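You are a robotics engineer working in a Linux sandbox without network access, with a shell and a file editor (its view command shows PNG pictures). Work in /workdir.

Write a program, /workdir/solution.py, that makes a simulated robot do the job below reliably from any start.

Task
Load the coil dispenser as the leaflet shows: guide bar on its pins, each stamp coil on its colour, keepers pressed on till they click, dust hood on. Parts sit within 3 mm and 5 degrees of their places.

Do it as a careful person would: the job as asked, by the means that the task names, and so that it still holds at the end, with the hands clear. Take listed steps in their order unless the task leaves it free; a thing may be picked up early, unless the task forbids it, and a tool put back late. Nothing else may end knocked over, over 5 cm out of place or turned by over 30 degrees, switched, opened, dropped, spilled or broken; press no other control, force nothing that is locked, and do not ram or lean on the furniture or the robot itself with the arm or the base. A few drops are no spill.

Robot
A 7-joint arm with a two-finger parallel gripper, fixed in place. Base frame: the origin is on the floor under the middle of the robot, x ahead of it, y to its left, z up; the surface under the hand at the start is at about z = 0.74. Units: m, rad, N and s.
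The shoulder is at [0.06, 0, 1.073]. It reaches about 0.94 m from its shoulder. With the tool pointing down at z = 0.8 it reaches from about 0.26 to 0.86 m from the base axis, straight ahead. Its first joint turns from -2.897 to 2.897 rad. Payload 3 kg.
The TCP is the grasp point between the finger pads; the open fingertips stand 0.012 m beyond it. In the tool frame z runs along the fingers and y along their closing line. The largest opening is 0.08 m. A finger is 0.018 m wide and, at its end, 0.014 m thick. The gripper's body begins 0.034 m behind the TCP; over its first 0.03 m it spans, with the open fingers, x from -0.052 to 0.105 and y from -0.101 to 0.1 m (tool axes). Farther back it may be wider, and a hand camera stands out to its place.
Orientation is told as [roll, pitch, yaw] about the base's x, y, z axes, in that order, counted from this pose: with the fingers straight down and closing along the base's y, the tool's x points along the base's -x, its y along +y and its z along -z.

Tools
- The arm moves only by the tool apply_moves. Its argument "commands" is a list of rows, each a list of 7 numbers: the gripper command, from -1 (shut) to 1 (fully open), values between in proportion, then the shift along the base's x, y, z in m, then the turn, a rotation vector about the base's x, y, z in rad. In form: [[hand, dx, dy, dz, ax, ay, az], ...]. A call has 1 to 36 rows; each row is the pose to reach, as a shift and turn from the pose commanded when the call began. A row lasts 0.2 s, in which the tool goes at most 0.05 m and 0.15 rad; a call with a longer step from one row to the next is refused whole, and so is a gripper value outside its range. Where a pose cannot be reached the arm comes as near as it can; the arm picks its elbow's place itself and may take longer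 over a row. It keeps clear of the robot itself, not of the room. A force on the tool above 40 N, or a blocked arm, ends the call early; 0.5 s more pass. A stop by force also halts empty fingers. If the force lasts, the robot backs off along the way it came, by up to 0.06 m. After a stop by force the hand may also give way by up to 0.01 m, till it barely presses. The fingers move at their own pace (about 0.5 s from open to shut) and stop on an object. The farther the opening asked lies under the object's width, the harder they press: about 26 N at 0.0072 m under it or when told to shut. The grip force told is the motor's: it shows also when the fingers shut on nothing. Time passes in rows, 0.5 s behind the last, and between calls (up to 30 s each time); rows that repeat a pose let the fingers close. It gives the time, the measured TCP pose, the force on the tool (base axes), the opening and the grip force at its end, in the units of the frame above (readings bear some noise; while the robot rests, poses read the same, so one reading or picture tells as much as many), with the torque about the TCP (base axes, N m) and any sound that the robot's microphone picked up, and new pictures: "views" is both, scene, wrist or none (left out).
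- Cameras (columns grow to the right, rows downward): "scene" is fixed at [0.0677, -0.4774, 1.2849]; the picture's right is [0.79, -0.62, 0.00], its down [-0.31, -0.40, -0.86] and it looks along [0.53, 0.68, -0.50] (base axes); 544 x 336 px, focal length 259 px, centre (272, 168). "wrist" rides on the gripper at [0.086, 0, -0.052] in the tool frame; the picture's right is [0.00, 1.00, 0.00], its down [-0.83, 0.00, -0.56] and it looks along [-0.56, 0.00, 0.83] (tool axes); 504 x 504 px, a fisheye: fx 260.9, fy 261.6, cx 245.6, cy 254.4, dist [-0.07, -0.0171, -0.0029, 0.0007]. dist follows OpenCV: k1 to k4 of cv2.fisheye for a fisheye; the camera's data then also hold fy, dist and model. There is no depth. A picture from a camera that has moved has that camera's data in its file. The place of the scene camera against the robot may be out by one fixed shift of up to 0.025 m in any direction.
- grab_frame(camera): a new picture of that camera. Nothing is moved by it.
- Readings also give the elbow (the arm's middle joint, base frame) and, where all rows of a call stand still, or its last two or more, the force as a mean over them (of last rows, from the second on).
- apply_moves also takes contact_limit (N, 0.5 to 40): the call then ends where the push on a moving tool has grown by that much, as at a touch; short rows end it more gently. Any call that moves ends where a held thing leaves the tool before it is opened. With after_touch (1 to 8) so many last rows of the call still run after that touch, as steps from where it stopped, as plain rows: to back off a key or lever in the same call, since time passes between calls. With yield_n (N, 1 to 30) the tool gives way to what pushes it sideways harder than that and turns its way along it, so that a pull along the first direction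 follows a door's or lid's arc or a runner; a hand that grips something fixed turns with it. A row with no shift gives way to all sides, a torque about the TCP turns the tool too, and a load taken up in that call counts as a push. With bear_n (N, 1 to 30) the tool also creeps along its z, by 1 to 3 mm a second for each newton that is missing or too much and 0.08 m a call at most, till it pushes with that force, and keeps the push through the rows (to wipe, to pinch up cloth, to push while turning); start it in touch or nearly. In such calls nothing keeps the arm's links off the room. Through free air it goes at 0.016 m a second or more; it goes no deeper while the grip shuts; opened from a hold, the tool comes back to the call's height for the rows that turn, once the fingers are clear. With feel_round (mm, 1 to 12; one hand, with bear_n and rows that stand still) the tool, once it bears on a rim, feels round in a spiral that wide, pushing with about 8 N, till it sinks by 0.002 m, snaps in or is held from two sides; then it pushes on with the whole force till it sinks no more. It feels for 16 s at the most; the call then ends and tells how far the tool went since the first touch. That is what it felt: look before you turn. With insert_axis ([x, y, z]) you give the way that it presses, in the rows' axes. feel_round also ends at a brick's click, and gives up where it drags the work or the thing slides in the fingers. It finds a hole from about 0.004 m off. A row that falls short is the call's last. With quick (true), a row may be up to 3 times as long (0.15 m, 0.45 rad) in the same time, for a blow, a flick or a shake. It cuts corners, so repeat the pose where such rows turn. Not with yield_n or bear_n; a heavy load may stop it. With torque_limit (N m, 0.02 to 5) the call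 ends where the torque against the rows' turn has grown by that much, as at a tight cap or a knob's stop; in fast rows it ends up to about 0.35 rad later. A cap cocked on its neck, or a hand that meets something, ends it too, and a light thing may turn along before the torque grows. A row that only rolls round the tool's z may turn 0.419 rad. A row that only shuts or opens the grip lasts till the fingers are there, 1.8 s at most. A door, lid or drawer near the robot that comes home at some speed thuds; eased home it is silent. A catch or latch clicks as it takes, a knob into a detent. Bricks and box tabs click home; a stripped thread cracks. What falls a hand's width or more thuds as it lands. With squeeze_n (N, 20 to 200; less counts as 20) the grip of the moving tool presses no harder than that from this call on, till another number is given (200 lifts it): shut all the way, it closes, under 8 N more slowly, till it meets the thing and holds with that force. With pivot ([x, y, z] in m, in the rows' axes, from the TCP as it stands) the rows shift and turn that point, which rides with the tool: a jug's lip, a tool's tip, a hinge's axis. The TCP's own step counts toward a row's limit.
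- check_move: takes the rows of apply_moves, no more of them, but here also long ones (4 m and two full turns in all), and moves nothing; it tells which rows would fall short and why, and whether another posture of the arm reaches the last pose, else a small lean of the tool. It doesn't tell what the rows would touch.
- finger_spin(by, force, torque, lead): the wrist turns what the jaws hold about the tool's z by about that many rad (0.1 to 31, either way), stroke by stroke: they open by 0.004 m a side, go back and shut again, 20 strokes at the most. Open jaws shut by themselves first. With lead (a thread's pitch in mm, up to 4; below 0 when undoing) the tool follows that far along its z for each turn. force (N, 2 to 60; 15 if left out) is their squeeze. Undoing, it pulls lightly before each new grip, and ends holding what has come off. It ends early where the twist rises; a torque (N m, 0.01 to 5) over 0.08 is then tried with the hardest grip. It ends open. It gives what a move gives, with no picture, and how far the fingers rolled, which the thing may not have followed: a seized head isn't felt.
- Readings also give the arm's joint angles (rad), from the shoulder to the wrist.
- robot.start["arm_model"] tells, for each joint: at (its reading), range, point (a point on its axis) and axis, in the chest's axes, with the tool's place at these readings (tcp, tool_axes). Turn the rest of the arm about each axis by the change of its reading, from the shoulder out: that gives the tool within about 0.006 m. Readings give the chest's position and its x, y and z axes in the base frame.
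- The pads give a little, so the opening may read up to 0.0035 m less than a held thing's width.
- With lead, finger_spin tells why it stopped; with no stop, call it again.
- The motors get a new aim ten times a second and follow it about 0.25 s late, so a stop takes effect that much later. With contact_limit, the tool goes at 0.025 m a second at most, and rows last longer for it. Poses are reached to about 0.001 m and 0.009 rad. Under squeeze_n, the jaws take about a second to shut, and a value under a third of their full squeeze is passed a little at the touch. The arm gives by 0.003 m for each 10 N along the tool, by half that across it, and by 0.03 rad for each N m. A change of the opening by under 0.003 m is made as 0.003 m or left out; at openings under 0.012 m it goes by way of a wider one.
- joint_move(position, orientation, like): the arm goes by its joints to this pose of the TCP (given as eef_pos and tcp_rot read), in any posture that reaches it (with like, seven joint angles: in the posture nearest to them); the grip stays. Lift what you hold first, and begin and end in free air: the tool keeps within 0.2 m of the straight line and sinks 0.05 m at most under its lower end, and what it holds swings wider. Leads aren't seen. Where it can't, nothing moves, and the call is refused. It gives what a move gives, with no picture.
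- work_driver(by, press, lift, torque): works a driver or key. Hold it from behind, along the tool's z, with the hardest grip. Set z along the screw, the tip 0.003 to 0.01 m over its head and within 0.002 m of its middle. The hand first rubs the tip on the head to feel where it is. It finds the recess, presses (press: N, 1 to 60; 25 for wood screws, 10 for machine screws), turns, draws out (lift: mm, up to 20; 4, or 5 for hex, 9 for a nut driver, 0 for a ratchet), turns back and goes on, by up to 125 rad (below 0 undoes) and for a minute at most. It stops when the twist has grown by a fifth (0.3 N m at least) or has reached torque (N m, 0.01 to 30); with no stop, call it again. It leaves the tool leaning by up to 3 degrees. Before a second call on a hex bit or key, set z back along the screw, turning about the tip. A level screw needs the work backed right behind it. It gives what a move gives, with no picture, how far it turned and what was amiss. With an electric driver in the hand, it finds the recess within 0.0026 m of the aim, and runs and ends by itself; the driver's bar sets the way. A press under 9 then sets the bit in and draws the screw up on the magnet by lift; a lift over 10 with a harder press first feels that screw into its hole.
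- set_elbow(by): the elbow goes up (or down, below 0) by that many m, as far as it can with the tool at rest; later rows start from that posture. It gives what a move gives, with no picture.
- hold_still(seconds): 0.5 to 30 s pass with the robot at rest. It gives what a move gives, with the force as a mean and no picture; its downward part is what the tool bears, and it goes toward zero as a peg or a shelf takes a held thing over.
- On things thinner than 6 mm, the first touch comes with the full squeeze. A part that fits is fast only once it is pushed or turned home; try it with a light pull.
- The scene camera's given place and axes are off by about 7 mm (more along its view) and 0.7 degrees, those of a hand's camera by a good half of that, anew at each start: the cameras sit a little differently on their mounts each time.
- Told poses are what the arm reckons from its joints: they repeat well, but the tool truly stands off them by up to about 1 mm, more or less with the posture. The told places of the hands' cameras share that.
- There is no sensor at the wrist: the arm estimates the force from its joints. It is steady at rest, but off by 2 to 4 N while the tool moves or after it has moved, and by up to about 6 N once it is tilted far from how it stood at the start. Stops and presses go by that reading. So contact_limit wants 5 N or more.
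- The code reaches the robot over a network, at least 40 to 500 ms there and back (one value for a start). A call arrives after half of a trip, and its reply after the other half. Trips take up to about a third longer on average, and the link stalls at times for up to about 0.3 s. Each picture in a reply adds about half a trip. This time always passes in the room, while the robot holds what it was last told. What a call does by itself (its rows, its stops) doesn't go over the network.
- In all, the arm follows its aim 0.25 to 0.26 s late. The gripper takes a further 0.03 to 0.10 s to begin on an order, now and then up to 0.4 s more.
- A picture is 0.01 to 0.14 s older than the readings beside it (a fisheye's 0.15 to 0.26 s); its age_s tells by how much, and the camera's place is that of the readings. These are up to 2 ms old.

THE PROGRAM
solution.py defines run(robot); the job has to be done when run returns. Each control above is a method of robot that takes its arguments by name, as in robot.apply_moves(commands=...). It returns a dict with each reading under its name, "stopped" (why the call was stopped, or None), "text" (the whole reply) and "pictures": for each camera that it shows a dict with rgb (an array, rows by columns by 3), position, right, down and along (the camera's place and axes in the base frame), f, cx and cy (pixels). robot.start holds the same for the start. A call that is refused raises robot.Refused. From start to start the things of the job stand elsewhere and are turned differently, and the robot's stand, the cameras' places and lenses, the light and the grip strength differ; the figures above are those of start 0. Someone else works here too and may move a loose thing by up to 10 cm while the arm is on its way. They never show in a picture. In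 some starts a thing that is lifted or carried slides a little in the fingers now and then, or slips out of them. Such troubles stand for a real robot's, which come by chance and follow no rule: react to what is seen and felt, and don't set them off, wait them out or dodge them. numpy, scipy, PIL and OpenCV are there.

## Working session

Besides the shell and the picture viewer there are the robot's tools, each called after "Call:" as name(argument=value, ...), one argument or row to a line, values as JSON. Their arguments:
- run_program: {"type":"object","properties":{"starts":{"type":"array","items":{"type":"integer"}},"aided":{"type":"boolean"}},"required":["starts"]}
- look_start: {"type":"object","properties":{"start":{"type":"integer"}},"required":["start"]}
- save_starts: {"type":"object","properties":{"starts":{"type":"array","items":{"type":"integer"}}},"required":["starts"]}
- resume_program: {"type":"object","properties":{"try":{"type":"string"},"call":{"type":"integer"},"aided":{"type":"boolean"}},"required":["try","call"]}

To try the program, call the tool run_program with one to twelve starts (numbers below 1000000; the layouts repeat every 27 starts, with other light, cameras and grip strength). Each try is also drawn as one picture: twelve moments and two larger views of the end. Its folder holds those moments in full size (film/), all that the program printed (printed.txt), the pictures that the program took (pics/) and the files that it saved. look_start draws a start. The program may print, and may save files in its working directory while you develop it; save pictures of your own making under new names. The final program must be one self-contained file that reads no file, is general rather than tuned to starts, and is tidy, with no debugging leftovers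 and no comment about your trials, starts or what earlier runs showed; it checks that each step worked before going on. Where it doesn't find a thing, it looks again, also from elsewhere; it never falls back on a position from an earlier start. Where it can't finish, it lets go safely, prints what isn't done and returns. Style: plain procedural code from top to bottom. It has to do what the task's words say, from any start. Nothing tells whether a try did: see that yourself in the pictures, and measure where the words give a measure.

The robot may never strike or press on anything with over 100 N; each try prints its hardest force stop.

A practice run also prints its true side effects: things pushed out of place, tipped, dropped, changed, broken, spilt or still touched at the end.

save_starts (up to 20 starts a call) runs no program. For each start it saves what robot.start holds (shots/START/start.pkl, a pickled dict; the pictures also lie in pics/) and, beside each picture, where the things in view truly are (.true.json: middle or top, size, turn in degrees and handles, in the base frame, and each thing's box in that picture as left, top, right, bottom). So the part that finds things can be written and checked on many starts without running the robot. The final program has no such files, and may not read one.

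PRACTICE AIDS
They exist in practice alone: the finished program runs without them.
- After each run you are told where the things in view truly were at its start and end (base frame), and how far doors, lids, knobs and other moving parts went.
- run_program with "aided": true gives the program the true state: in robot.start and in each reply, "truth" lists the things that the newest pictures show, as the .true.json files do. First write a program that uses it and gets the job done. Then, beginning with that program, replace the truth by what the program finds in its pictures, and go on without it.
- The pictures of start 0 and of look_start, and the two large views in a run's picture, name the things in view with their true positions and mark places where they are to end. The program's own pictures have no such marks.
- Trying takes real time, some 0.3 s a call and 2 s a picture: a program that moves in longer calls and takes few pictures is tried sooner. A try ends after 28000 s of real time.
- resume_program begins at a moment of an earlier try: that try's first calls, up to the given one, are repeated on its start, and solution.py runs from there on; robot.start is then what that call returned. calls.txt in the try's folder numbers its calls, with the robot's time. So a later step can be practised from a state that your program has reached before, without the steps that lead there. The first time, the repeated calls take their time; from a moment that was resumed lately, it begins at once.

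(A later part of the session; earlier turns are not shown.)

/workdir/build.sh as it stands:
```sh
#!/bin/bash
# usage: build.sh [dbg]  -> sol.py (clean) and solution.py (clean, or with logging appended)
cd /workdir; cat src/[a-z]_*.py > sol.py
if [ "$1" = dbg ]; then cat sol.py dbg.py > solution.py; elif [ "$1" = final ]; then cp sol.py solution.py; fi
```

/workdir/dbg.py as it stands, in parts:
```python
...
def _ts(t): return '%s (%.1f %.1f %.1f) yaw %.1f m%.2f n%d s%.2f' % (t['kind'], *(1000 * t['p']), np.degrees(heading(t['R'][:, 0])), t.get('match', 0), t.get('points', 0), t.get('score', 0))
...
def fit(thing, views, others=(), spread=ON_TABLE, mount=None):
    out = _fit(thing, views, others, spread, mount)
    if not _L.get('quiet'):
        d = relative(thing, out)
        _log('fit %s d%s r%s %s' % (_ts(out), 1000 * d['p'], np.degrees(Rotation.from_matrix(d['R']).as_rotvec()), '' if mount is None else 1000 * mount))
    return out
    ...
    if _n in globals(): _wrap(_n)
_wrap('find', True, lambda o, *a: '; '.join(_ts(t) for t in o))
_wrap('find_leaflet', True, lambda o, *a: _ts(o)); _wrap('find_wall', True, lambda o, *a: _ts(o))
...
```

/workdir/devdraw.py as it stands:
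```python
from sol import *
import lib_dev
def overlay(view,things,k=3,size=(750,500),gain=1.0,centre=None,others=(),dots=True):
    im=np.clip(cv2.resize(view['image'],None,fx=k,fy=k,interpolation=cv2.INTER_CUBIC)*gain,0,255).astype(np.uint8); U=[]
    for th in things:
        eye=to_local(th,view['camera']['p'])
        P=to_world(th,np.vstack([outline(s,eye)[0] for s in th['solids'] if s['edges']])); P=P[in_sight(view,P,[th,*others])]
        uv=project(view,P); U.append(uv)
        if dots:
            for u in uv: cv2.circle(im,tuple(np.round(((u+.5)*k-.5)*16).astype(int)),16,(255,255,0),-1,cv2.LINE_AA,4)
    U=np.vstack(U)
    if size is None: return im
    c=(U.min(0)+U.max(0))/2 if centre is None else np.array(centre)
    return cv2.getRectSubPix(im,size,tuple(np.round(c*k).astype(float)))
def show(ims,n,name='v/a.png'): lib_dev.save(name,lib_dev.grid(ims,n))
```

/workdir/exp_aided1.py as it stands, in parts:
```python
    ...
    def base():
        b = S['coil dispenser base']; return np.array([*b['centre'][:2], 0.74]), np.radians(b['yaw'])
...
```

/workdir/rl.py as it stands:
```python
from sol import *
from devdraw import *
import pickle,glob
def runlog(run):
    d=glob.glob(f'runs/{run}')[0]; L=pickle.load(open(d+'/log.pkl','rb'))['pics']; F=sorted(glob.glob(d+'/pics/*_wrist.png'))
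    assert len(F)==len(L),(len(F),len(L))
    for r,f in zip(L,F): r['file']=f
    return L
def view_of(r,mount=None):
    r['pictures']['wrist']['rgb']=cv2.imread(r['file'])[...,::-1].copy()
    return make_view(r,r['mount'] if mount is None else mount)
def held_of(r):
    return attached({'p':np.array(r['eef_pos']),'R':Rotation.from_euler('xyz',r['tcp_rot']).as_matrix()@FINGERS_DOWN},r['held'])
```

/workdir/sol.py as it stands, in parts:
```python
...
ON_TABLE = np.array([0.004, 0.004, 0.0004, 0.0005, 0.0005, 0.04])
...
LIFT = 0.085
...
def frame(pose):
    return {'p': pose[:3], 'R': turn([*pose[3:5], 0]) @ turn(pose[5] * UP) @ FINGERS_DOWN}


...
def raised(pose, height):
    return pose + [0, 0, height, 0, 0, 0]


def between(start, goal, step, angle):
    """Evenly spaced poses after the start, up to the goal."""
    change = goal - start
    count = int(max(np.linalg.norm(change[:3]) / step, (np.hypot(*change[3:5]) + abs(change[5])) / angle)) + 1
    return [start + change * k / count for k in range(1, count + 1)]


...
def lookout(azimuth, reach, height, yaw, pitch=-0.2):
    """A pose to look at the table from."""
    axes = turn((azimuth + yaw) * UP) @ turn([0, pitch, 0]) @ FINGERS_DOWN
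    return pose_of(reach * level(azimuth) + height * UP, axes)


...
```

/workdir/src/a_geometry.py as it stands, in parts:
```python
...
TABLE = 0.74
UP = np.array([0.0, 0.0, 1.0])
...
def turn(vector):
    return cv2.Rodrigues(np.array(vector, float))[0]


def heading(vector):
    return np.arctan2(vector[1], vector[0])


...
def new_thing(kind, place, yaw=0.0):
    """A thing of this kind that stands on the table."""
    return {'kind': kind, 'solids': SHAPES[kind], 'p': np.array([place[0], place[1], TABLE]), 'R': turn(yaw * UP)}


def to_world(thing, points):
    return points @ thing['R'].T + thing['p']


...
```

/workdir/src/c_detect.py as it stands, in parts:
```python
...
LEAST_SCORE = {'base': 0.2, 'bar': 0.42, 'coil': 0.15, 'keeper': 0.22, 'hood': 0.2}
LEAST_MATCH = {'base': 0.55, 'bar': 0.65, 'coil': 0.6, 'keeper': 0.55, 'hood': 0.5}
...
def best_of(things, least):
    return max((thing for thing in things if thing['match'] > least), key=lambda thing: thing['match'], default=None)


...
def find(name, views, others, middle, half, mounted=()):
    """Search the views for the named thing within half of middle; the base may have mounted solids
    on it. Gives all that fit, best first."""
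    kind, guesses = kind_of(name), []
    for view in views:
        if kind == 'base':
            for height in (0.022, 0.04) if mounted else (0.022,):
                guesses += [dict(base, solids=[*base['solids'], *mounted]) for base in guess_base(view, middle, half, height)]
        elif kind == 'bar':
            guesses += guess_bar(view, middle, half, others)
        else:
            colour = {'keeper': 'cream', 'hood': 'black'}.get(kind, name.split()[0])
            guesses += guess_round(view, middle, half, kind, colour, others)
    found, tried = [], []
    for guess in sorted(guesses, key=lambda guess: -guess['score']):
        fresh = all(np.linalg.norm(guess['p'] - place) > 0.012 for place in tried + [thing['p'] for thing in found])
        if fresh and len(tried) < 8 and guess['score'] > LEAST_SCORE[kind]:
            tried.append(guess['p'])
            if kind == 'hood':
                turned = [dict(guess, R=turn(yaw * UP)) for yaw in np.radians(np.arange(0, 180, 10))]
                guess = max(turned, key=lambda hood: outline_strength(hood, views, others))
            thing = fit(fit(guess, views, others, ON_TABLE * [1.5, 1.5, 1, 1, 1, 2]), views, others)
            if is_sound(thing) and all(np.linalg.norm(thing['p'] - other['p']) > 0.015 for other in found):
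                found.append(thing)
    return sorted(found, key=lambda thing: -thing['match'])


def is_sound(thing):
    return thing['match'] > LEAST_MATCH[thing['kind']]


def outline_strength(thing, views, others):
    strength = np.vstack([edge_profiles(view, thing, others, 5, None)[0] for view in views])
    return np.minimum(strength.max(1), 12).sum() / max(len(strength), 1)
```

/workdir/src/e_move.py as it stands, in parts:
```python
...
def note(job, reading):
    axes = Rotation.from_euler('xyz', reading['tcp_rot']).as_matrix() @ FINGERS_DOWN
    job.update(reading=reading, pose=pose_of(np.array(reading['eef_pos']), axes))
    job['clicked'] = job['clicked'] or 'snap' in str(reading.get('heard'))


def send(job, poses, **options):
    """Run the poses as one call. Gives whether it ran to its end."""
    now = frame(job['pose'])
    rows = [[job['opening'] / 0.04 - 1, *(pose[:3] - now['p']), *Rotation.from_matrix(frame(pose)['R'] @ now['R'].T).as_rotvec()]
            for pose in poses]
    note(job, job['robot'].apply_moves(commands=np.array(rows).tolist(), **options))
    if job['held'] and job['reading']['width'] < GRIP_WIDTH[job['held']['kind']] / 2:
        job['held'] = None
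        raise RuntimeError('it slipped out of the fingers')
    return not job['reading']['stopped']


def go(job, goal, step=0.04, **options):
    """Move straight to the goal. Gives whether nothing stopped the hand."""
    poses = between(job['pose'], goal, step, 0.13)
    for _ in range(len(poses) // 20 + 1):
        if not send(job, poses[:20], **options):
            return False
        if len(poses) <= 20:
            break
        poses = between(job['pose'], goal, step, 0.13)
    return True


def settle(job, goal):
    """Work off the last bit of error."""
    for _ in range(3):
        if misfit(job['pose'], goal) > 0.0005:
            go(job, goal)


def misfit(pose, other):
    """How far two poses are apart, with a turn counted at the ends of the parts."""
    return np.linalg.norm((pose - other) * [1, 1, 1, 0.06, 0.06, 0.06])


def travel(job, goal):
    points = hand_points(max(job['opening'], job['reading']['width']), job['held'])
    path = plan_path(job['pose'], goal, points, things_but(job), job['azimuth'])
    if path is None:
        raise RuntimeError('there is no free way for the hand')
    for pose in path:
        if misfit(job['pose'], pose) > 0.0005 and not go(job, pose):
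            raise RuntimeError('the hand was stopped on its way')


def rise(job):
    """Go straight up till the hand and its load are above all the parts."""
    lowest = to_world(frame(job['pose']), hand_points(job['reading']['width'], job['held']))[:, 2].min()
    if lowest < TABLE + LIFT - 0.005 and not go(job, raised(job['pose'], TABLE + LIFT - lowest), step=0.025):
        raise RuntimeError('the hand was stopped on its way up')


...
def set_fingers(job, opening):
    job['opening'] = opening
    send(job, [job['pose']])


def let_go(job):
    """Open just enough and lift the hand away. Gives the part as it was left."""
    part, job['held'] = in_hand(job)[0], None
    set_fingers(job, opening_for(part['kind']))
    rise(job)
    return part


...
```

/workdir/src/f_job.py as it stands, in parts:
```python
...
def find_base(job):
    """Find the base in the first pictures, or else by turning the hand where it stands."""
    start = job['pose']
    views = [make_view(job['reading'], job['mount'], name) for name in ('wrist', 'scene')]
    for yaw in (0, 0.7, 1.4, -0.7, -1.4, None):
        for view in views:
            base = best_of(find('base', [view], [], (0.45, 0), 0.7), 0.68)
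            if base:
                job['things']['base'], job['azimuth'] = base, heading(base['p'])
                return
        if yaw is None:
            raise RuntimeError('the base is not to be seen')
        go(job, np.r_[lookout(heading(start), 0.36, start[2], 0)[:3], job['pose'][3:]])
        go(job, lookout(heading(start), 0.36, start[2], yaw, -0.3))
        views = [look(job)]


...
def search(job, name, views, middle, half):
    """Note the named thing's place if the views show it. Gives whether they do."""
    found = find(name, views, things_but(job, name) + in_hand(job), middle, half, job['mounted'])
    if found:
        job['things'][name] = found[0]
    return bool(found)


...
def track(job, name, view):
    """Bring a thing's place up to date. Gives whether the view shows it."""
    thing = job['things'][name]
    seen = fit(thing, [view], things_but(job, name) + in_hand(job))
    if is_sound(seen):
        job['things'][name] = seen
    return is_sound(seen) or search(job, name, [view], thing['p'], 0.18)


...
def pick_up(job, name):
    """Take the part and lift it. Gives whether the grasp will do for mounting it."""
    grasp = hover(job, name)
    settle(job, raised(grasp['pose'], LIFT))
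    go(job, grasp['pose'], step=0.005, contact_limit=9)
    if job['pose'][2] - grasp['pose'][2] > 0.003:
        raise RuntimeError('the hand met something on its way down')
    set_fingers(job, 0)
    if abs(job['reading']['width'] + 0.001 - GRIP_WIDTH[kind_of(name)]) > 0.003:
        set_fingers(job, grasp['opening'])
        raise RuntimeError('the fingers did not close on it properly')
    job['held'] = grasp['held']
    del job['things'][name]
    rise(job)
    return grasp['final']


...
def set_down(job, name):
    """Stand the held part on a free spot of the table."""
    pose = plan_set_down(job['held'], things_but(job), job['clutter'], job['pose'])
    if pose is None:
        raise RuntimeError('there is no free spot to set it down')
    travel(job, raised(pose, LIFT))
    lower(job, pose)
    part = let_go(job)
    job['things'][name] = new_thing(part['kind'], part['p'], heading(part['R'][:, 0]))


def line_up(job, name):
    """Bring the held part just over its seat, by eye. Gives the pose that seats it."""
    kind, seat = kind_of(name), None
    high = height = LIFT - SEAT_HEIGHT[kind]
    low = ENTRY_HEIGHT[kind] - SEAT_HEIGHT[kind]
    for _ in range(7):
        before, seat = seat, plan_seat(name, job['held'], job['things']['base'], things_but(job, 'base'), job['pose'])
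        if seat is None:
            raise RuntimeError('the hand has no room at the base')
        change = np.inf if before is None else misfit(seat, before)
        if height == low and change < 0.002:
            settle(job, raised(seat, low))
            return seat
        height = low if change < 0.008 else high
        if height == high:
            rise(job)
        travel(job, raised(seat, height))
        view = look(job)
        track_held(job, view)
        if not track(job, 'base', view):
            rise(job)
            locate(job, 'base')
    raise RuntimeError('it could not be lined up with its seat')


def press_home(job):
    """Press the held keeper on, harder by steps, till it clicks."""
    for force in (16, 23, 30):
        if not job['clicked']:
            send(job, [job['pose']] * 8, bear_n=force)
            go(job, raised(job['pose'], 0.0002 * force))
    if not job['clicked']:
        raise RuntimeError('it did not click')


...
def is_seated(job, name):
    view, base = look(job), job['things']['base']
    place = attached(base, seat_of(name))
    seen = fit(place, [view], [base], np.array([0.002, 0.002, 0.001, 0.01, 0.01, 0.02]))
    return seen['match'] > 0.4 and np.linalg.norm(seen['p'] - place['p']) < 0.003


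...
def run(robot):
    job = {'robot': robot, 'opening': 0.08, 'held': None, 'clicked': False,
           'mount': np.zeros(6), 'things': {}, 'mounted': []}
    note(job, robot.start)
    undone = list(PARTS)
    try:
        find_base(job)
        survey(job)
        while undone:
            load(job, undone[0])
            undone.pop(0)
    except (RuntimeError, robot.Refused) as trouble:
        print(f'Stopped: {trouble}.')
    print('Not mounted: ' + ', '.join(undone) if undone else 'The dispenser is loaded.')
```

View /workdir/v/a.png

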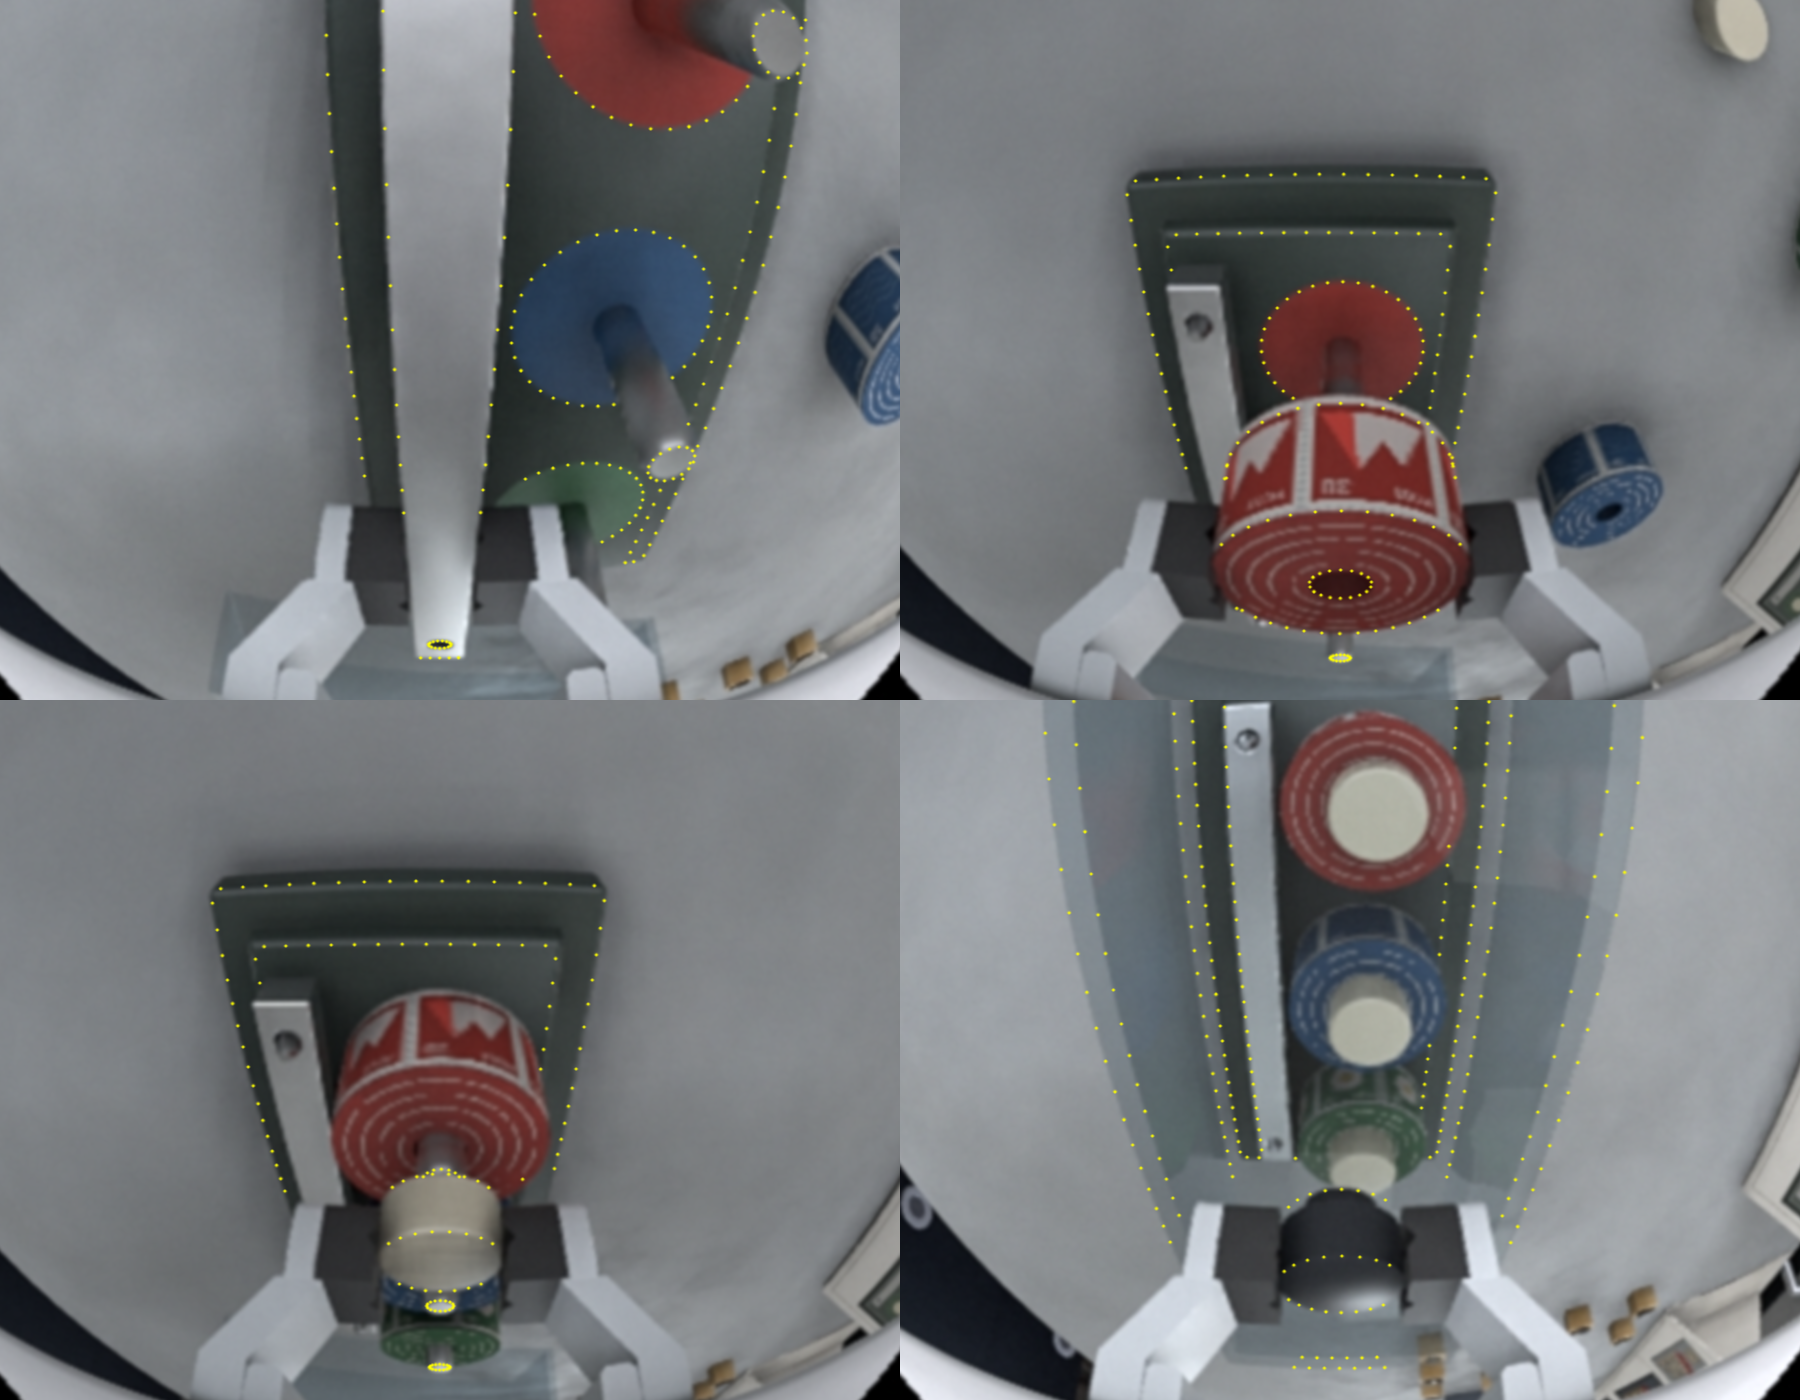

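```bash
cd /workdir && python3 - <<'EOF'
p='src/e_move.py'; s=open(p).read()
s=s.replace('''    """Run the poses as one call. Gives whether it ran to its end."""
    now = frame(job['pose'])
    rows = [[job['opening'] / 0.04 - 1, *(pose[:3] - now['p']), *Rotation.from_matrix(frame(pose)['R'] @ now['R'].T).as_rotvec()]
            for pose in poses]
    note(job, job['robot'].apply_moves(commands=np.array(rows).tolist(), **options))
''','''    """Run the poses as one call. Gives whether it ran to its end. Rows count from the pose last
    aimed at, which is taken from the readings anew when a call ends somewhere else."""
    aim = frame(job['aim'])
    rows = [[job['opening'] / 0.04 - 1, *(pose[:3] - aim['p']), *Rotation.from_matrix(frame(pose)['R'] @ aim['R'].T).as_rotvec()]
            for pose in poses]
    note(job, job['robot'].apply_moves(commands=np.array(rows).tolist(), **options))
    arrived = not job['reading']['stopped'] and misfit(job['pose'], poses[-1]) < 0.002
    job['aim'] = poses[-1] + 0.2 * (job['pose'] - poses[-1]) if arrived else job['pose']
''')
s=s.replace("between(job['pose'], goal, step, 0.13)","between(job['aim'], goal, step, 0.13)")
a=s.index('def settle'); b=s.index('def misfit'); s=s[:a]+s[b:]
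s=s.replace("send(job, [job['pose']]","send(job, [job['aim']]")
s=s.replace("if misfit(job['pose'], pose) > 0.0005 and not go","if misfit(job['aim'], pose) > 0.0003 and not go")
s=s.replace("raised(job['pose'], TABLE + LIFT - lowest)","raised(job['aim'], TABLE + LIFT - lowest)")
open(p,'w').write(s)

p='src/c_detect.py'; s=open(p).read()
a=s.index("    found, tried = [], []"); b=s.index('def is_sound')
s=s[:a]+'''    found, tried = [], []
    for guess in sorted(guesses, key=lambda guess: -guess['score']):
        if guess['score'] < LEAST_SCORE[kind] or len(tried) == 14 or best_of(found, LEAST_MATCH[kind] + 0.17):
            break
        if all(np.linalg.norm(guess['p'] - place) > 0.012 for place in tried):
            tried.append(guess['p'])
            if kind == 'hood':
                turned = [dict(guess, R=turn(yaw * UP)) for yaw in np.radians(np.arange(0, 180, 10))]
                guess = max(turned, key=lambda hood: outline_strength(hood, views, others))
            found.append(fit(fit(guess, views, others, ON_TABLE * [1.5, 1.5, 1, 1, 1, 2]), views, others))
    return best_of(found, LEAST_MATCH[kind])


'''+s[b:]
s=s.replace("Gives all that fit, best first.","Gives None if nothing fits.")
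open(p,'w').write(s)

p='src/a_geometry.py'; s=open(p).read()
s=s.replace('''def to_world(''','''def standing(thing):
    """The thing set level on the table."""
    return dict(thing, p=np.array([*thing['p'][:2], TABLE]), R=turn(heading(thing['R'][:, 0]) * UP))


def to_world(''')
open(p,'w').write(s)

p='src/f_job.py'; s=open(p).read()
s=s.replace("""            base = best_of(find('base', [view], [], (0.45, 0), 0.7), 0.68)
            if base:""","""            base = find('base', [view], [], (0.45, 0), 0.7)
            if base and base['match'] > 0.68:""")
s=s.replace("job['things'][name] = found[0]","job['things'][name] = standing(found)").replace("job['things'][name] = seen\n","job['things'][name] = standing(seen)\n")
s=s.replace("    settle(job, raised(grasp['pose'], LIFT))\n","").replace("settle(job, raised(seat, low))","go(job, raised(seat, low))")
s=s.replace("""    part = let_go(job)
    job['things'][name] = new_thing(part['kind'], part['p'], heading(part['R'][:, 0]))""","""    job['things'][name] = standing(let_go(job))""")
s=s.replace("send(job, [job['pose']] * 8, bear_n=force)\n            go(job, raised(job['pose'], 0.0002 * force))","send(job, [job['aim']] * 8, bear_n=force)\n            job['aim'] = raised(job['pose'], -0.0003 * force)\n            go(job, job['pose'])")
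s=s.replace("np.array([0.002, 0.002, 0.001, 0.01, 0.01, 0.02])","ON_TABLE / 2")
s=s.replace("    note(job, robot.start)\n","    note(job, robot.start)\n    job['aim'] = job['pose']\n")
s=s.replace("""            undone.pop(0)
""","""            undone.pop(0)
        travel(job, lookout(job['azimuth'], 0.5, 1.0, 0))
""")
open(p,'w').write(s)
p='dbg.py'; s=open(p).read()
s=s.replace("'; '.join(_ts(t) for t in o)","_ts(o)")
open(p,'w').write(s)
EOF
./build.sh dbg && python3 -c "import solution"
```

```text
(no output)
```

Call:
run_program(
  starts=[28,29,30,31,32,33],
)

```text
start 28: the program ran to its end; ended at 124 s after 47 calls; force stops 1, the hardest at 40 N; side effects: none; picture: runs/015_start28/film.png
truly, at the start (base frame, m): coil dispenser base middle [0.464, 0.348, 0.766], turned -133.0 degrees; guide bar middle [0.679, 0.4, 0.745], turned 179.0 degrees; dust hood middle [0.693, 0.233, 0.774], turned 39.0 degrees; red stamp coil middle [0.403, 0.726, 0.752], turned 97.0 degrees; blue stamp coil middle [0.378, 0.401, 0.752], turned -144.0 degrees; green stamp coil middle [0.417, 0.546, 0.752], turned -56.0 degrees; coil keeper middle [0.619, 0.482, 0.746], turned -136.0 degrees; coil keeper middle [0.441, 0.64, 0.746], turned 12.0 degrees; coil keeper middle [0.502, 0.651, 0.746], turned -44.0 degrees
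truly, at the end (base frame, m): coil dispenser base middle [0.464, 0.348, 0.766], turned -133.0 degrees; guide bar middle [0.447, 0.364, 0.763], turned -133.0 degrees; dust hood middle [0.693, 0.233, 0.774], turned 39.0 degrees; red stamp coil middle [0.403, 0.726, 0.752], turned 97.0 degrees; blue stamp coil middle [0.378, 0.401, 0.752], turned -144.0 degrees; green stamp coil middle [0.417, 0.546, 0.752], turned -56.0 degrees; coil keeper middle [0.619, 0.482, 0.746], turned -136.0 degrees; coil keeper middle [0.441, 0.64, 0.746], turned 12.0 degrees; coil keeper middle [0.502, 0.651, 0.746], turned -44.0 degrees; dispenser leaflet middle [0.784, 0.582, 0.873], turned -44.0 degrees
red coil: the hand was stopped on its way
red coil: the hand was stopped on its way
red coil: the hand was stopped on its way
red coil: the hand was stopped on its way
red coil: the hand was stopped on its way
red coil: the hand was stopped on its way
red coil: the hand was stopped on its way
red coil: the hand was stopped on its way
Stopped: the red coil could not be mounted.
Not mounted: red coil, blue coil, green coil, red keeper, blue keeper, green keeper, hood
calls 47 pics 16 real 183s cpu 50s

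start 29: the program ran to its end; ended at 905 s after 394 calls; force stops 0; side effects: none; picture: runs/015_start29/film.png
truly, at the start (base frame, m): coil dispenser base middle [0.558, 0.448, 0.766], turned -44.0 degrees; guide bar middle [0.46, 0.354, 0.745], turned -12.0 degrees; dust hood middle [0.687, 0.235, 0.774], turned -131.0 degrees; red stamp coil middle [0.349, 0.54, 0.752], turned 97.0 degrees; blue stamp coil middle [0.419, 0.607, 0.752], turned 119.0 degrees; green stamp coil middle [0.347, 0.667, 0.752], turned -28.0 degrees; coil keeper middle [0.414, 0.507, 0.746], turned -13.0 degrees; coil keeper middle [0.568, 0.55, 0.746], turned 16.0 degrees; coil keeper middle [0.371, 0.452, 0.746], turned 60.0 degrees; star type middle [0.767, 0.159, 0.752], turned -41.0 degrees; letter r type middle [0.813, 0.113, 0.752], turned 133.0 degrees; letter l type middle [0.81, 0.202, 0.752], turned 133.0 degrees
truly, at the end (base frame, m): coil dispenser base middle [0.558, 0.448, 0.766], turned -44.0 degrees; guide bar middle [0.541, 0.432, 0.763], turned -44.0 degrees; dust hood middle [0.559, 0.448, 0.786], turned -44.0 degrees; red stamp coil middle [0.522, 0.494, 0.771], turned 93.0 degrees; blue stamp coil middle [0.564, 0.454, 0.771], turned 116.0 degrees; green stamp coil middle [0.606, 0.414, 0.771], turned -33.0 degrees; coil keeper middle [0.564, 0.454, 0.789], turned -17.0 degrees; coil keeper middle [0.522, 0.494, 0.789], turned -69.0 degrees; coil keeper middle [0.606, 0.414, 0.789], turned 57.0 degrees; dispenser leaflet middle [0.752, 0.611, 0.873], turned -49.0 degrees; letter l type middle [0.81, 0.202, 0.752], turned 133.0 degrees; figure nine type middle [0.852, 0.244, 0.752], turned -40.0 degrees; star type middle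 [0.767, 0.159, 0.752], turned -41.0 degrees; figure four type middle [0.894, 0.286, 0.752], turned -50.0 degrees; figure seven type middle [0.856, 0.156, 0.752], turned 135.0 degrees; letter r type middle [0.813, 0.113, 0.752], turned 133.0 degrees
red keeper: it does not go down onto its seat
hood: it does not sit in its place
hood: the hand met something on its way down
hood: the hand met something on its way down
hood: the hand met something on its way down
hood: the hand met something on its way down
hood: the hand met something on its way down
hood: the hand met something on its way down
hood: it is not where it seemed to be
Stopped: the hood could not be mounted.
Not mounted: hood
calls 394 pics 148 real 775s cpu 241s

start 30: the program ran to its end; ended at 311 s after 162 calls; force stops 0; side effects: none; picture: runs/015_start30/film.png
truly, at the start (base frame, m): coil dispenser base middle [0.69, -0.058, 0.766], turned -74.0 degrees; guide bar middle [0.792, -0.079, 0.745], turned 84.0 degrees; dust hood middle [0.713, -0.301, 0.774], turned -91.0 degrees; red stamp coil middle [0.578, -0.13, 0.752], turned -94.0 degrees; blue stamp coil middle [0.651, 0.256, 0.752], turned -11.0 degrees; green stamp coil middle [0.693, 0.18, 0.752], turned 102.0 degrees; coil keeper middle [0.591, -0.04, 0.746], turned 41.0 degrees; coil keeper middle [0.719, 0.262, 0.746], turned -46.0 degrees; coil keeper middle [0.826, 0.213, 0.746], turned -113.0 degrees; star type middle [0.605, -0.43, 0.752], turned -86.0 degrees; letter l type middle [0.665, -0.43, 0.752], turned 88.0 degrees; letter r type middle [0.605, -0.495, 0.752], turned 88.0 degrees; figure seven type middle [0.665, -0.495, 0.752], turned 90.0 degrees
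truly, at the end (base frame, m): coil dispenser base middle [0.69, -0.058, 0.766], turned -74.0 degrees; guide bar middle [0.667, -0.065, 0.763], turned 106.0 degrees; dust hood middle [0.69, -0.058, 0.786], turned -74.0 degrees; red stamp coil middle [0.681, -0.001, 0.771], turned -97.0 degrees; blue stamp coil middle [0.697, -0.057, 0.771], turned -46.0 degrees; green stamp coil middle [0.713, -0.112, 0.771], turned 98.0 degrees; coil keeper middle [0.713, -0.112, 0.789], turned -1.0 degrees; coil keeper middle [0.697, -0.056, 0.789], turned -82.0 degrees; coil keeper middle [0.681, 0.0, 0.789], turned -117.0 degrees
The dispenser is loaded.
calls 162 pics 45 real 395s cpu 108s

start 31: the program ran to its end; ended at 178 s after 72 calls; force stops 0; side effects: none; picture: runs/015_start31/film.png
truly, at the start (base frame, m): coil dispenser base middle [0.502, 0.317, 0.766], turned -167.0 degrees; guide bar middle [0.629, 0.461, 0.745], turned -42.0 degrees; dust hood middle [0.722, 0.248, 0.774], turned 15.0 degrees; red stamp coil middle [0.504, 0.558, 0.752], turned 149.0 degrees; blue stamp coil middle [0.46, 0.779, 0.752], turned 175.0 degrees; green stamp coil middle [0.367, 0.469, 0.752], turned -121.0 degrees; coil keeper middle [0.677, 0.506, 0.746], turned 37.0 degrees; coil keeper middle [0.437, 0.579, 0.746], turned -128.0 degrees; coil keeper middle [0.45, 0.643, 0.746], turned 21.0 degrees; star type middle [0.803, 0.124, 0.752], turned -41.0 degrees; letter r type middle [0.849, 0.078, 0.752], turned 133.0 degrees; letter l type middle [0.845, 0.166, 0.752], turned 133.0 degrees
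truly, at the end (base frame, m): coil dispenser base middle [0.502, 0.317, 0.766], turned -167.0 degrees; guide bar middle [0.496, 0.34, 0.763], turned 13.0 degrees; dust hood middle [0.722, 0.248, 0.774], turned 15.0 degrees; red stamp coil middle [0.561, 0.322, 0.771], turned 152.0 degrees; blue stamp coil middle [0.46, 0.779, 0.752], turned 175.0 degrees; green stamp coil middle [0.367, 0.469, 0.752], turned -121.0 degrees; coil keeper middle [0.677, 0.506, 0.746], turned 37.0 degrees; coil keeper middle [0.437, 0.579, 0.746], turned -128.0 degrees; coil keeper middle [0.45, 0.643, 0.746], turned 21.0 degrees; dispenser leaflet middle [0.788, 0.604, 0.873], turned -45.0 degrees; slop pail middle [0.753, 1.043, 0.842], turned -135.0 degrees
bar: the fingers did not close on it properly
blue coil: the hand was stopped on its way
blue coil: the hand was stopped on its way
blue coil: the hand was stopped on its way
blue coil: the hand was stopped on its way
blue coil: the hand was stopped on its way
blue coil: the hand was stopped on its way
blue coil: the hand was stopped on its way
blue coil: the hand was stopped on its way
Stopped: the blue coil could not be mounted.
Not mounted: blue coil, green coil, red keeper, blue keeper, green keeper, hood
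calls 72 pics 22 real 237s cpu 62s

start 32: the program ran to its end; ended at 338 s after 196 calls; force stops 0; side effects: none; picture: runs/015_start32/film.png
truly, at the start (base frame, m): coil dispenser base middle [0.587, -0.003, 0.766], turned 34.0 degrees; guide bar middle [0.751, 0.046, 0.745], turned 85.0 degrees; dust hood middle [0.62, -0.235, 0.774], turned 7.0 degrees; red stamp coil middle [0.712, 0.17, 0.752], turned -103.0 degrees; blue stamp coil middle [0.519, 0.304, 0.752], turned 105.0 degrees; green stamp coil middle [0.514, 0.144, 0.752], turned -57.0 degrees; coil keeper middle [0.632, 0.153, 0.746], turned 79.0 degrees
truly, at the end (base frame, m): coil dispenser base middle [0.587, -0.003, 0.766], turned 34.0 degrees; guide bar middle [0.6, -0.023, 0.763], turned 34.0 degrees; dust hood middle [0.587, -0.004, 0.786], turned 34.0 degrees; red stamp coil middle [0.535, -0.029, 0.771], turned -99.0 degrees; blue stamp coil middle [0.583, 0.004, 0.771], turned 109.0 degrees; green stamp coil middle [0.631, 0.036, 0.771], turned -53.0 degrees; coil keeper middle [0.534, -0.029, 0.789], turned 81.0 degrees; coil keeper middle [0.63, 0.036, 0.789], turned -108.0 degrees; coil keeper middle [0.582, 0.003, 0.789], turned 81.0 degrees; star type middle [0.605, -0.33, 0.752], turned -86.0 degrees; letter l type middle [0.665, -0.33, 0.752], turned 88.0 degrees
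red keeper: it does not go down onto its seat
The dispenser is loaded.
calls 196 pics 55 real 372s cpu 78s

start 33: the program ran to its end; ended at 43 s after 26 calls; force stops 0; side effects: none; picture: runs/015_start33/film.png
truly, at the start (base frame, m): coil dispenser base middle [0.684, 0.009, 0.766], turned -100.0 degrees; guide bar middle [0.788, 0.01, 0.745], turned -86.0 degrees; dust hood middle [0.663, -0.196, 0.774], turned 149.0 degrees; red stamp coil middle [0.694, 0.368, 0.752], turned 23.0 degrees; blue stamp coil middle [0.862, 0.327, 0.752], turned -149.0 degrees; green stamp coil middle [0.569, 0.259, 0.752], turned 106.0 degrees; coil keeper middle [0.7, 0.171, 0.746], turned 79.0 degrees; coil keeper middle [0.531, 0.164, 0.746], turned 71.0 degrees; coil keeper middle [0.725, 0.255, 0.746], turned 40.0 degrees
truly, at the end (base frame, m): coil dispenser base middle [0.684, 0.009, 0.766], turned -100.0 degrees; guide bar middle [0.788, 0.01, 0.745], turned -86.0 degrees; dust hood middle [0.663, -0.196, 0.774], turned 149.0 degrees; red stamp coil middle [0.694, 0.368, 0.752], turned 23.0 degrees; blue stamp coil middle [0.862, 0.327, 0.752], turned -149.0 degrees; green stamp coil middle [0.569, 0.259, 0.752], turned 106.0 degrees; coil keeper middle [0.7, 0.171, 0.746], turned 79.0 degrees; coil keeper middle [0.531, 0.164, 0.746], turned 71.0 degrees; coil keeper middle [0.725, 0.255, 0.746], turned 40.0 degrees; star type middle [0.605, -0.33, 0.752], turned -86.0 degrees
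bar: the hand has no room to take it
bar: the hand has no room to take it
bar: the hand has no room to take it
bar: the hand has no room to take it
bar: the hand has no room to take it
bar: the hand has no room to take it
bar: the hand has no room to take it
bar: the hand has no room to take it
Stopped: the bar could not be mounted.
Not mounted: bar, red coil, blue coil, green coil, red keeper, blue keeper, green keeper, hood
calls 26 pics 13 real 339s cpu 206s
```

```bash
cd /workdir; echo ---28; sed -n '/^load red coil/,$p' runs/015_start28/log.txt | cut -c1-260 | head -9; grep "find_wall\|find_leaf" runs/015_start28/log.txt; echo ---31;  sed -n '/^load blue coil/,$p' runs/015_start31/log.txt | cut -c1-260 | head -9;  grep "find_wall\|find_leaf" runs/015_start31/log.txt; sed -n '/^load bar/,/mount bar/p' runs/015_start31/log.txt | cut -c1-160 | head -20; echo ---32; sed -n '/mount red keeper/,/set_down/p' runs/015_start32/log.txt | cut -c1-170 | grep -v "plan_seat\|track_held\|1 rows" | head -30
```

```text
---28
load red coil
  pick_up red coil
    plan_grasp : [401.9 722.8 763.9 | 9.8 1.7 100.0] w53 final False gap 27.9 (0.9s)
    #40 t110 10 rows  -> [413.2 659.5 846.9 | 7.5 1.2 91.1] err 65.1 F[ 0.3 -1.3 -0.5] w53.2 stopped in row 10: the force on the tool passed its limit at 40 N (the readings are from after the stop); the commanded pose is now the measured one  
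    !! RuntimeError('the hand was stopped on its way')
  pick_up red coil
    plan_grasp : [401.9 722.8 763.9 | 9.8 1.7 100.0] w53 final False gap 27.9 (0.9s)
    #41 t111 2 rows  -> [414.2 660.4 846.9 | 7.6 1.2 91.3] err 64.3 F[ 0.2 -1.7 -1.3] w53.2 stopped in row 2: the arm was blocked (forearm on something outside); the commanded pose is now the measured one  
    !! RuntimeError('the hand was stopped on its way')
  find_leaflet : leaflet (716.2 512.8 744.1) yaw 45.8 m0.95 n662 s0.00 (2.3s)
  find_wall : wall (190.4 666.0 740.0) yaw 44.8 m0.00 n0 s0.00 (0.7s)
---31
load blue coil
  pick_up blue coil
    plan_grasp : [456.2 773.8 762.7 | 30.3 -17.5 240.0] w53 final False gap 15.5 (0.9s)
    #64 t160 20 rows  -> [502.6 573.3 842.9 | 16.3 -9.4 139.5] err 0.6 F[-1.2 -1.2 -0.4] w52.5   
    #65 t163 16 rows  -> [465.7 740.6 846.1 | 27.6 -16.2 223.5] err 38.7 F[-1.3 -2.3 -1. ] w52.5 stopped in row 15: the arm was blocked; the commanded pose is now the measured one  
    !! RuntimeError('the hand was stopped on its way')
  pick_up blue coil
    plan_grasp : [456.2 773.8 762.7 | 30.3 -17.5 240.0] w53 final False gap 15.5 (0.7s)
    #66 t165 3 rows  -> [466.1 742.9 846.5 | 27.8 -16.6 225.5] err 35.9 F[-1.  -1.8 -1.5] w52.5 stopped in row 2: the arm was blocked; the commanded pose is now the measured one  
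  find_leaflet : leaflet (717.3 536.5 744.9) yaw 44.1 m0.98 n530 s0.00 (1.9s)
  find_wall : wall (190.9 665.5 740.0) yaw 45.1 m0.00 n0 s0.00 (0.7s)
load bar
  pick_up bar
    plan_grasp : [649.6 441.6 754.5 | 0.0 -0.0 -42.1] w21 final True gap 23.2 (1.8s)
    #25 t81 9 rows  -> [650.1 441.3 839.8 | -0.3 0.1 -42.1] err 0.8 F[-1.2 -1.   0.8] w21.2   
    #26 t82 1 rows {'views': 'wrist'} -> [649.5 441.9 839.6 | -0.2 0.1 -42.0] err 0.4 F[-1.3 -1.4  0.4] w21.2    pic12
    fit bar (628.8 461.3 740.1) yaw 137.9 m0.95 n124 s0.58 d[-0.4 -0.6  0.1] r[-0.   0.  -0.1] 
    fit base (502.4 316.7 740.5) yaw -167.1 m0.86 n177 s0.37 d[-1.1  0.6  0.5] r[ 0.  -0.  -0.3] 
    fit keeper (675.6 506.3 739.9) yaw 0.0 m0.87 n48 s0.37 d[ 0.3  0.2 -0.1] r[-0.  0.  0.] 
    plan_grasp : [650.3 441.8 754.5 | 0.0 -0.0 -42.1] w21 final True gap 23.1 (1.2s)
    #27 t85 1 rows  -> [649.5 441.8 839.6 | -0.2 0.1 -42.0] err 0.8 F[-1.1 -1.4  0.4] w21.2   
    #28 t89 18 rows {'contact_limit': 9} -> [649.9 442.0 754.0 | -0.2 0.1 -42.0] err 0.7 F[-0.3 -1.3 -1. ] w21.2   
    #29 t90 1 rows  -> [650.2 442.0 754.8 | 0.2 -0.2 -42.0] err 0.6 F[-0.3 -1.7 -1.6] w0.0   
    #30 t92 1 rows  -> [650.2 441.8 754.6 | 0.2 -0.2 -42.0] err 0.3 F[-0.4 -1.5 -1.7] w20.9   
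    !! RuntimeError('the fingers did not close on it properly')
  #31 t93 4 rows  -> [650.4 441.6 836.6 | 0.2 -0.2 -42.0] err 0.6 F[-1.3 -1.9  0.2] w20.9   
  pick_up bar
    plan_grasp : [650.3 441.8 754.5 | 0.0 -0.0 -42.1] w21 final True gap 23.1 (1.2s)
    #32 t96 1 rows  -> [650.3 441.4 839.4 | -0.1 0.1 -42.3] err 0.5 F[-1.2 -2.   0.8] w20.9   
    #33 t97 1 rows {'views': 'wrist'} -> [650.3 441.8 839.7 | 0.0 -0.0 -42.3] err 0.3 F[-1.3 -1.6  1.1] w20.9    pic13
    fit bar (629.5 460.3 740.0) yaw 137.9 m0.01 n124 s0.58 d[-1.2  0.2  0. ] r[-0.   0.   0.1] 
---32
  mount red keeper
    line_up red keeper
      #90 t183 6 rows  -> [534.9 -29.1 839.7 | 0.0 -0.0 33.9] err 0.6 F[-0.1 -0.1  0.2] w21.1   
        fit keeper (535.2 -29.2 825.2) yaw 34.3 m0.92 n23 s0.30 d[ 0.2  0.1 -0.1] r[-0.   1.4  0. ] 
      fit base (587.0 -3.4 740.0) yaw 34.0 m0.77 n106 s0.33 d[-0.6  0.6  0. ] r[ 0.   0.  -0.1] 
        fit keeper (533.8 -29.4 798.7) yaw 33.8 m0.89 n23 s0.30 d[-0.2  0.   0.2] r[0.  0.6 0. ] 
      fit base (585.5 -4.6 740.2) yaw 33.8 m0.71 n87 s0.33 d[-1.9 -0.2  0.2] r[ 0.  -0.  -0.2] 
    #95 t188 4 rows {'contact_limit': 8} -> [532.9 -30.4 805.6 | 1.2 -1.4 33.8] err 9.7 F[-1.2  0.2  1.6] w21.1 stopped in row 3: the force on the tool changed by as much
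    #96 t189 2 rows  -> [532.4 -30.3 838.6 | 1.1 -1.4 33.9] err 1.0 F[-0.2 -0.4  0.1] w21.1   
    line_up red keeper
        fit keeper (532.6 -30.1 825.3) yaw 33.9 m0.86 n23 s0.30 d[-0.2 -0.   0.2] r[ 0.  -0.2  0. ] 
      fit base (586.9 -3.5 740.0) yaw 34.0 m0.78 n109 s0.33 d[ 1.8  0.1 -0. ] r[0.  0.  0.2] 
        fit keeper (534.0 -30.1 797.6) yaw 33.8 m0.89 n23 s0.30 d[-0.  -0.   0.1] r[ 0.   0.1 -0. ] 
      fit base (585.6 -4.3 740.1) yaw 33.8 m0.72 n84 s0.33 d[-1.6  0.1  0.1] r[ 0.  -0.  -0.2] 
    #102 t195 4 rows {'contact_limit': 8} -> [532.6 -30.0 805.5 | 0.9 -1.5 33.8] err 9.8 F[-0.8 -1.1  1.3] w21.1 stopped in row 3: the force on the tool changed by as muc
    #103 t196 2 rows  -> [532.2 -30.4 838.6 | 0.9 -1.5 33.8] err 0.8 F[-0.4 -0.8 -0.5] w21.1   
    line_up red keeper
        fit keeper (533.1 -30.6 825.4) yaw 33.8 m0.88 n23 s0.30 d[-0.   0.   0.1] r[ 0.  -0.7  0. ] 
      fit base (586.6 -3.7 740.2) yaw 33.9 m0.76 n109 s0.33 d[ 1.2 -0.   0.2] r[0.  0.  0.1] 
        fit keeper (533.6 -29.1 797.5) yaw 33.8 m0.94 n23 s0.30 d[ 0.1 -0.   0. ] r[ 0.  -0.4  0. ] 
      fit base (585.7 -4.2 740.3) yaw 33.8 m0.72 n81 s0.33 d[-0.9  0.1  0.3] r[ 0.  -0.  -0.1] 
    #109 t202 4 rows {'contact_limit': 8} -> [532.8 -30.2 805.2 | 0.6 -0.4 33.8] err 9.7 F[-2.5 -1.   2.5] w21.1 stopped in row 3: the force on the tool changed by as muc
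    #110 t203 2 rows  -> [532.8 -30.0 838.7 | 0.6 -0.4 33.8] err 0.4 F[-1.  -1.1  0.2] w21.1   
    !! RuntimeError('it does not go down onto its seat')
  set_down red keeper
  mount red keeper
    line_up red keeper
      #121 t225 3 rows  -> [530.1 -32.9 839.3 | 0.1 0.1 34.3] err 0.4 F[ 0.7  0.8 -0.2] w21.1   
        fit keeper (529.5 -33.0 825.3) yaw 34.2 m0.91 n23 s0.30 d[ 0.   0.1 -0.1] r[ 0.   1.3 -0. ] 
      fit base (587.1 -3.2 739.8) yaw 34.0 m0.78 n103 s0.33 d[ 6.2  0.3 -0.2] r[ 0.   0.  -0.3] 
```

View /workdir/runs/015_start28/film.png

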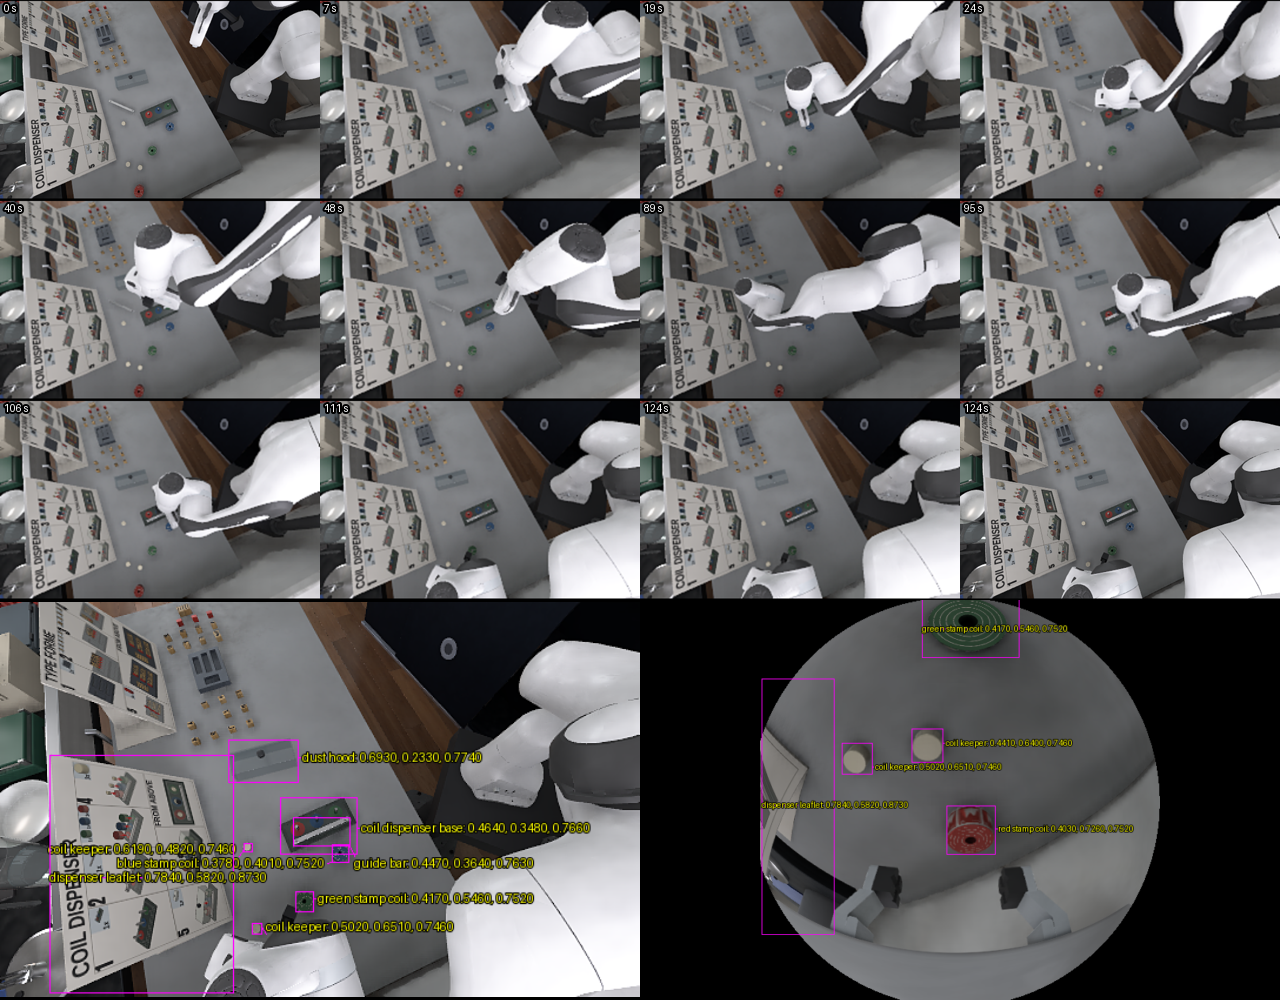

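```bash
cd /workdir; grep -n "is_seated hood" -A3 runs/015_start29/log.txt | cut -c1-170 | head -4;  sed -n '/mount red keeper/,/set_down/p' runs/015_start29/log.txt | cut -c1-150 | grep  "fit\|contact" | head -5; grep -n "pic[0-9]" runs/015_start32/log.txt | sed -n '/#9[12]/p;/#9[34]/p' | cut -c1-20,100-; python3 - <<'EOF'
from rl import *
L=runlog('015_start32'); ims=[]
H=[i for i,r in enumerate(L) if r['held'] and r['held']['kind']=='keeper']; print(H)
for i in H[:2]:
    v=view_of(L[i]); h=held_of(L[i]); b=fit(L[i]['things']['base'],[v],[h]); ims.append(overlay(v,[h,b],k=3,size=(800,900),centre=(250,260),others=[h]))
show(ims,2)
EOF
```

```text
408:    is_seated hood
409-      #183 t344 1 rows {'views': 'wrist'} -> [560.7 446.7 836.9 | -0.2 0.2 136.5] err 0.8 F[ 0.4 -0.3 -0.8] w31.4    pic52
410-      fit hood (557.7 449.1 750.8) yaw -43.7 m0.72 n212 s0.00 d[-3.4  0.5  0.5] r[-0.  -0.   0.1] 
411-    !! RuntimeError('it does not sit in its place')
        fit keeper (521.1 495.1 825.3) yaw -43.9 m0.83 n23 s0.34 d[-0.1  0.1  0.5] r[0.  0.9 0. ] 
      fit base (557.0 449.3 739.8) yaw -43.5 m0.78 n111 s0.40 d[-0.6  0.  -0.2] r[-0.   0.   0.2] 
        fit keeper (520.6 495.0 797.4) yaw -43.3 m0.89 n23 s0.34 d[ 0.4  0.1 -0.3] r[-0.  -1.9  0. ] 
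      fit base (557.7 448.7 739.7) yaw -43.4 m0.86 n98 s0.40 d[ 0.9  0.1 -0.3] r[-0.   0.   0.1] 
        fit keeper (521.6 494.6 797.7) yaw -43.3 m0.94 n23 s0.34 d[ 0.7  0.1 -0.4] r[-0.  -0.6  0. ] 
197:      #91 t184 1-0.2 -0.3] w21.1    pic29
203:      #93 t186 1-0.6  0.7] w21.1    pic30
[29, 30, 31, 32, 33, 34, 36, 37, 38, 39, 40, 44, 45, 48, 49]
```

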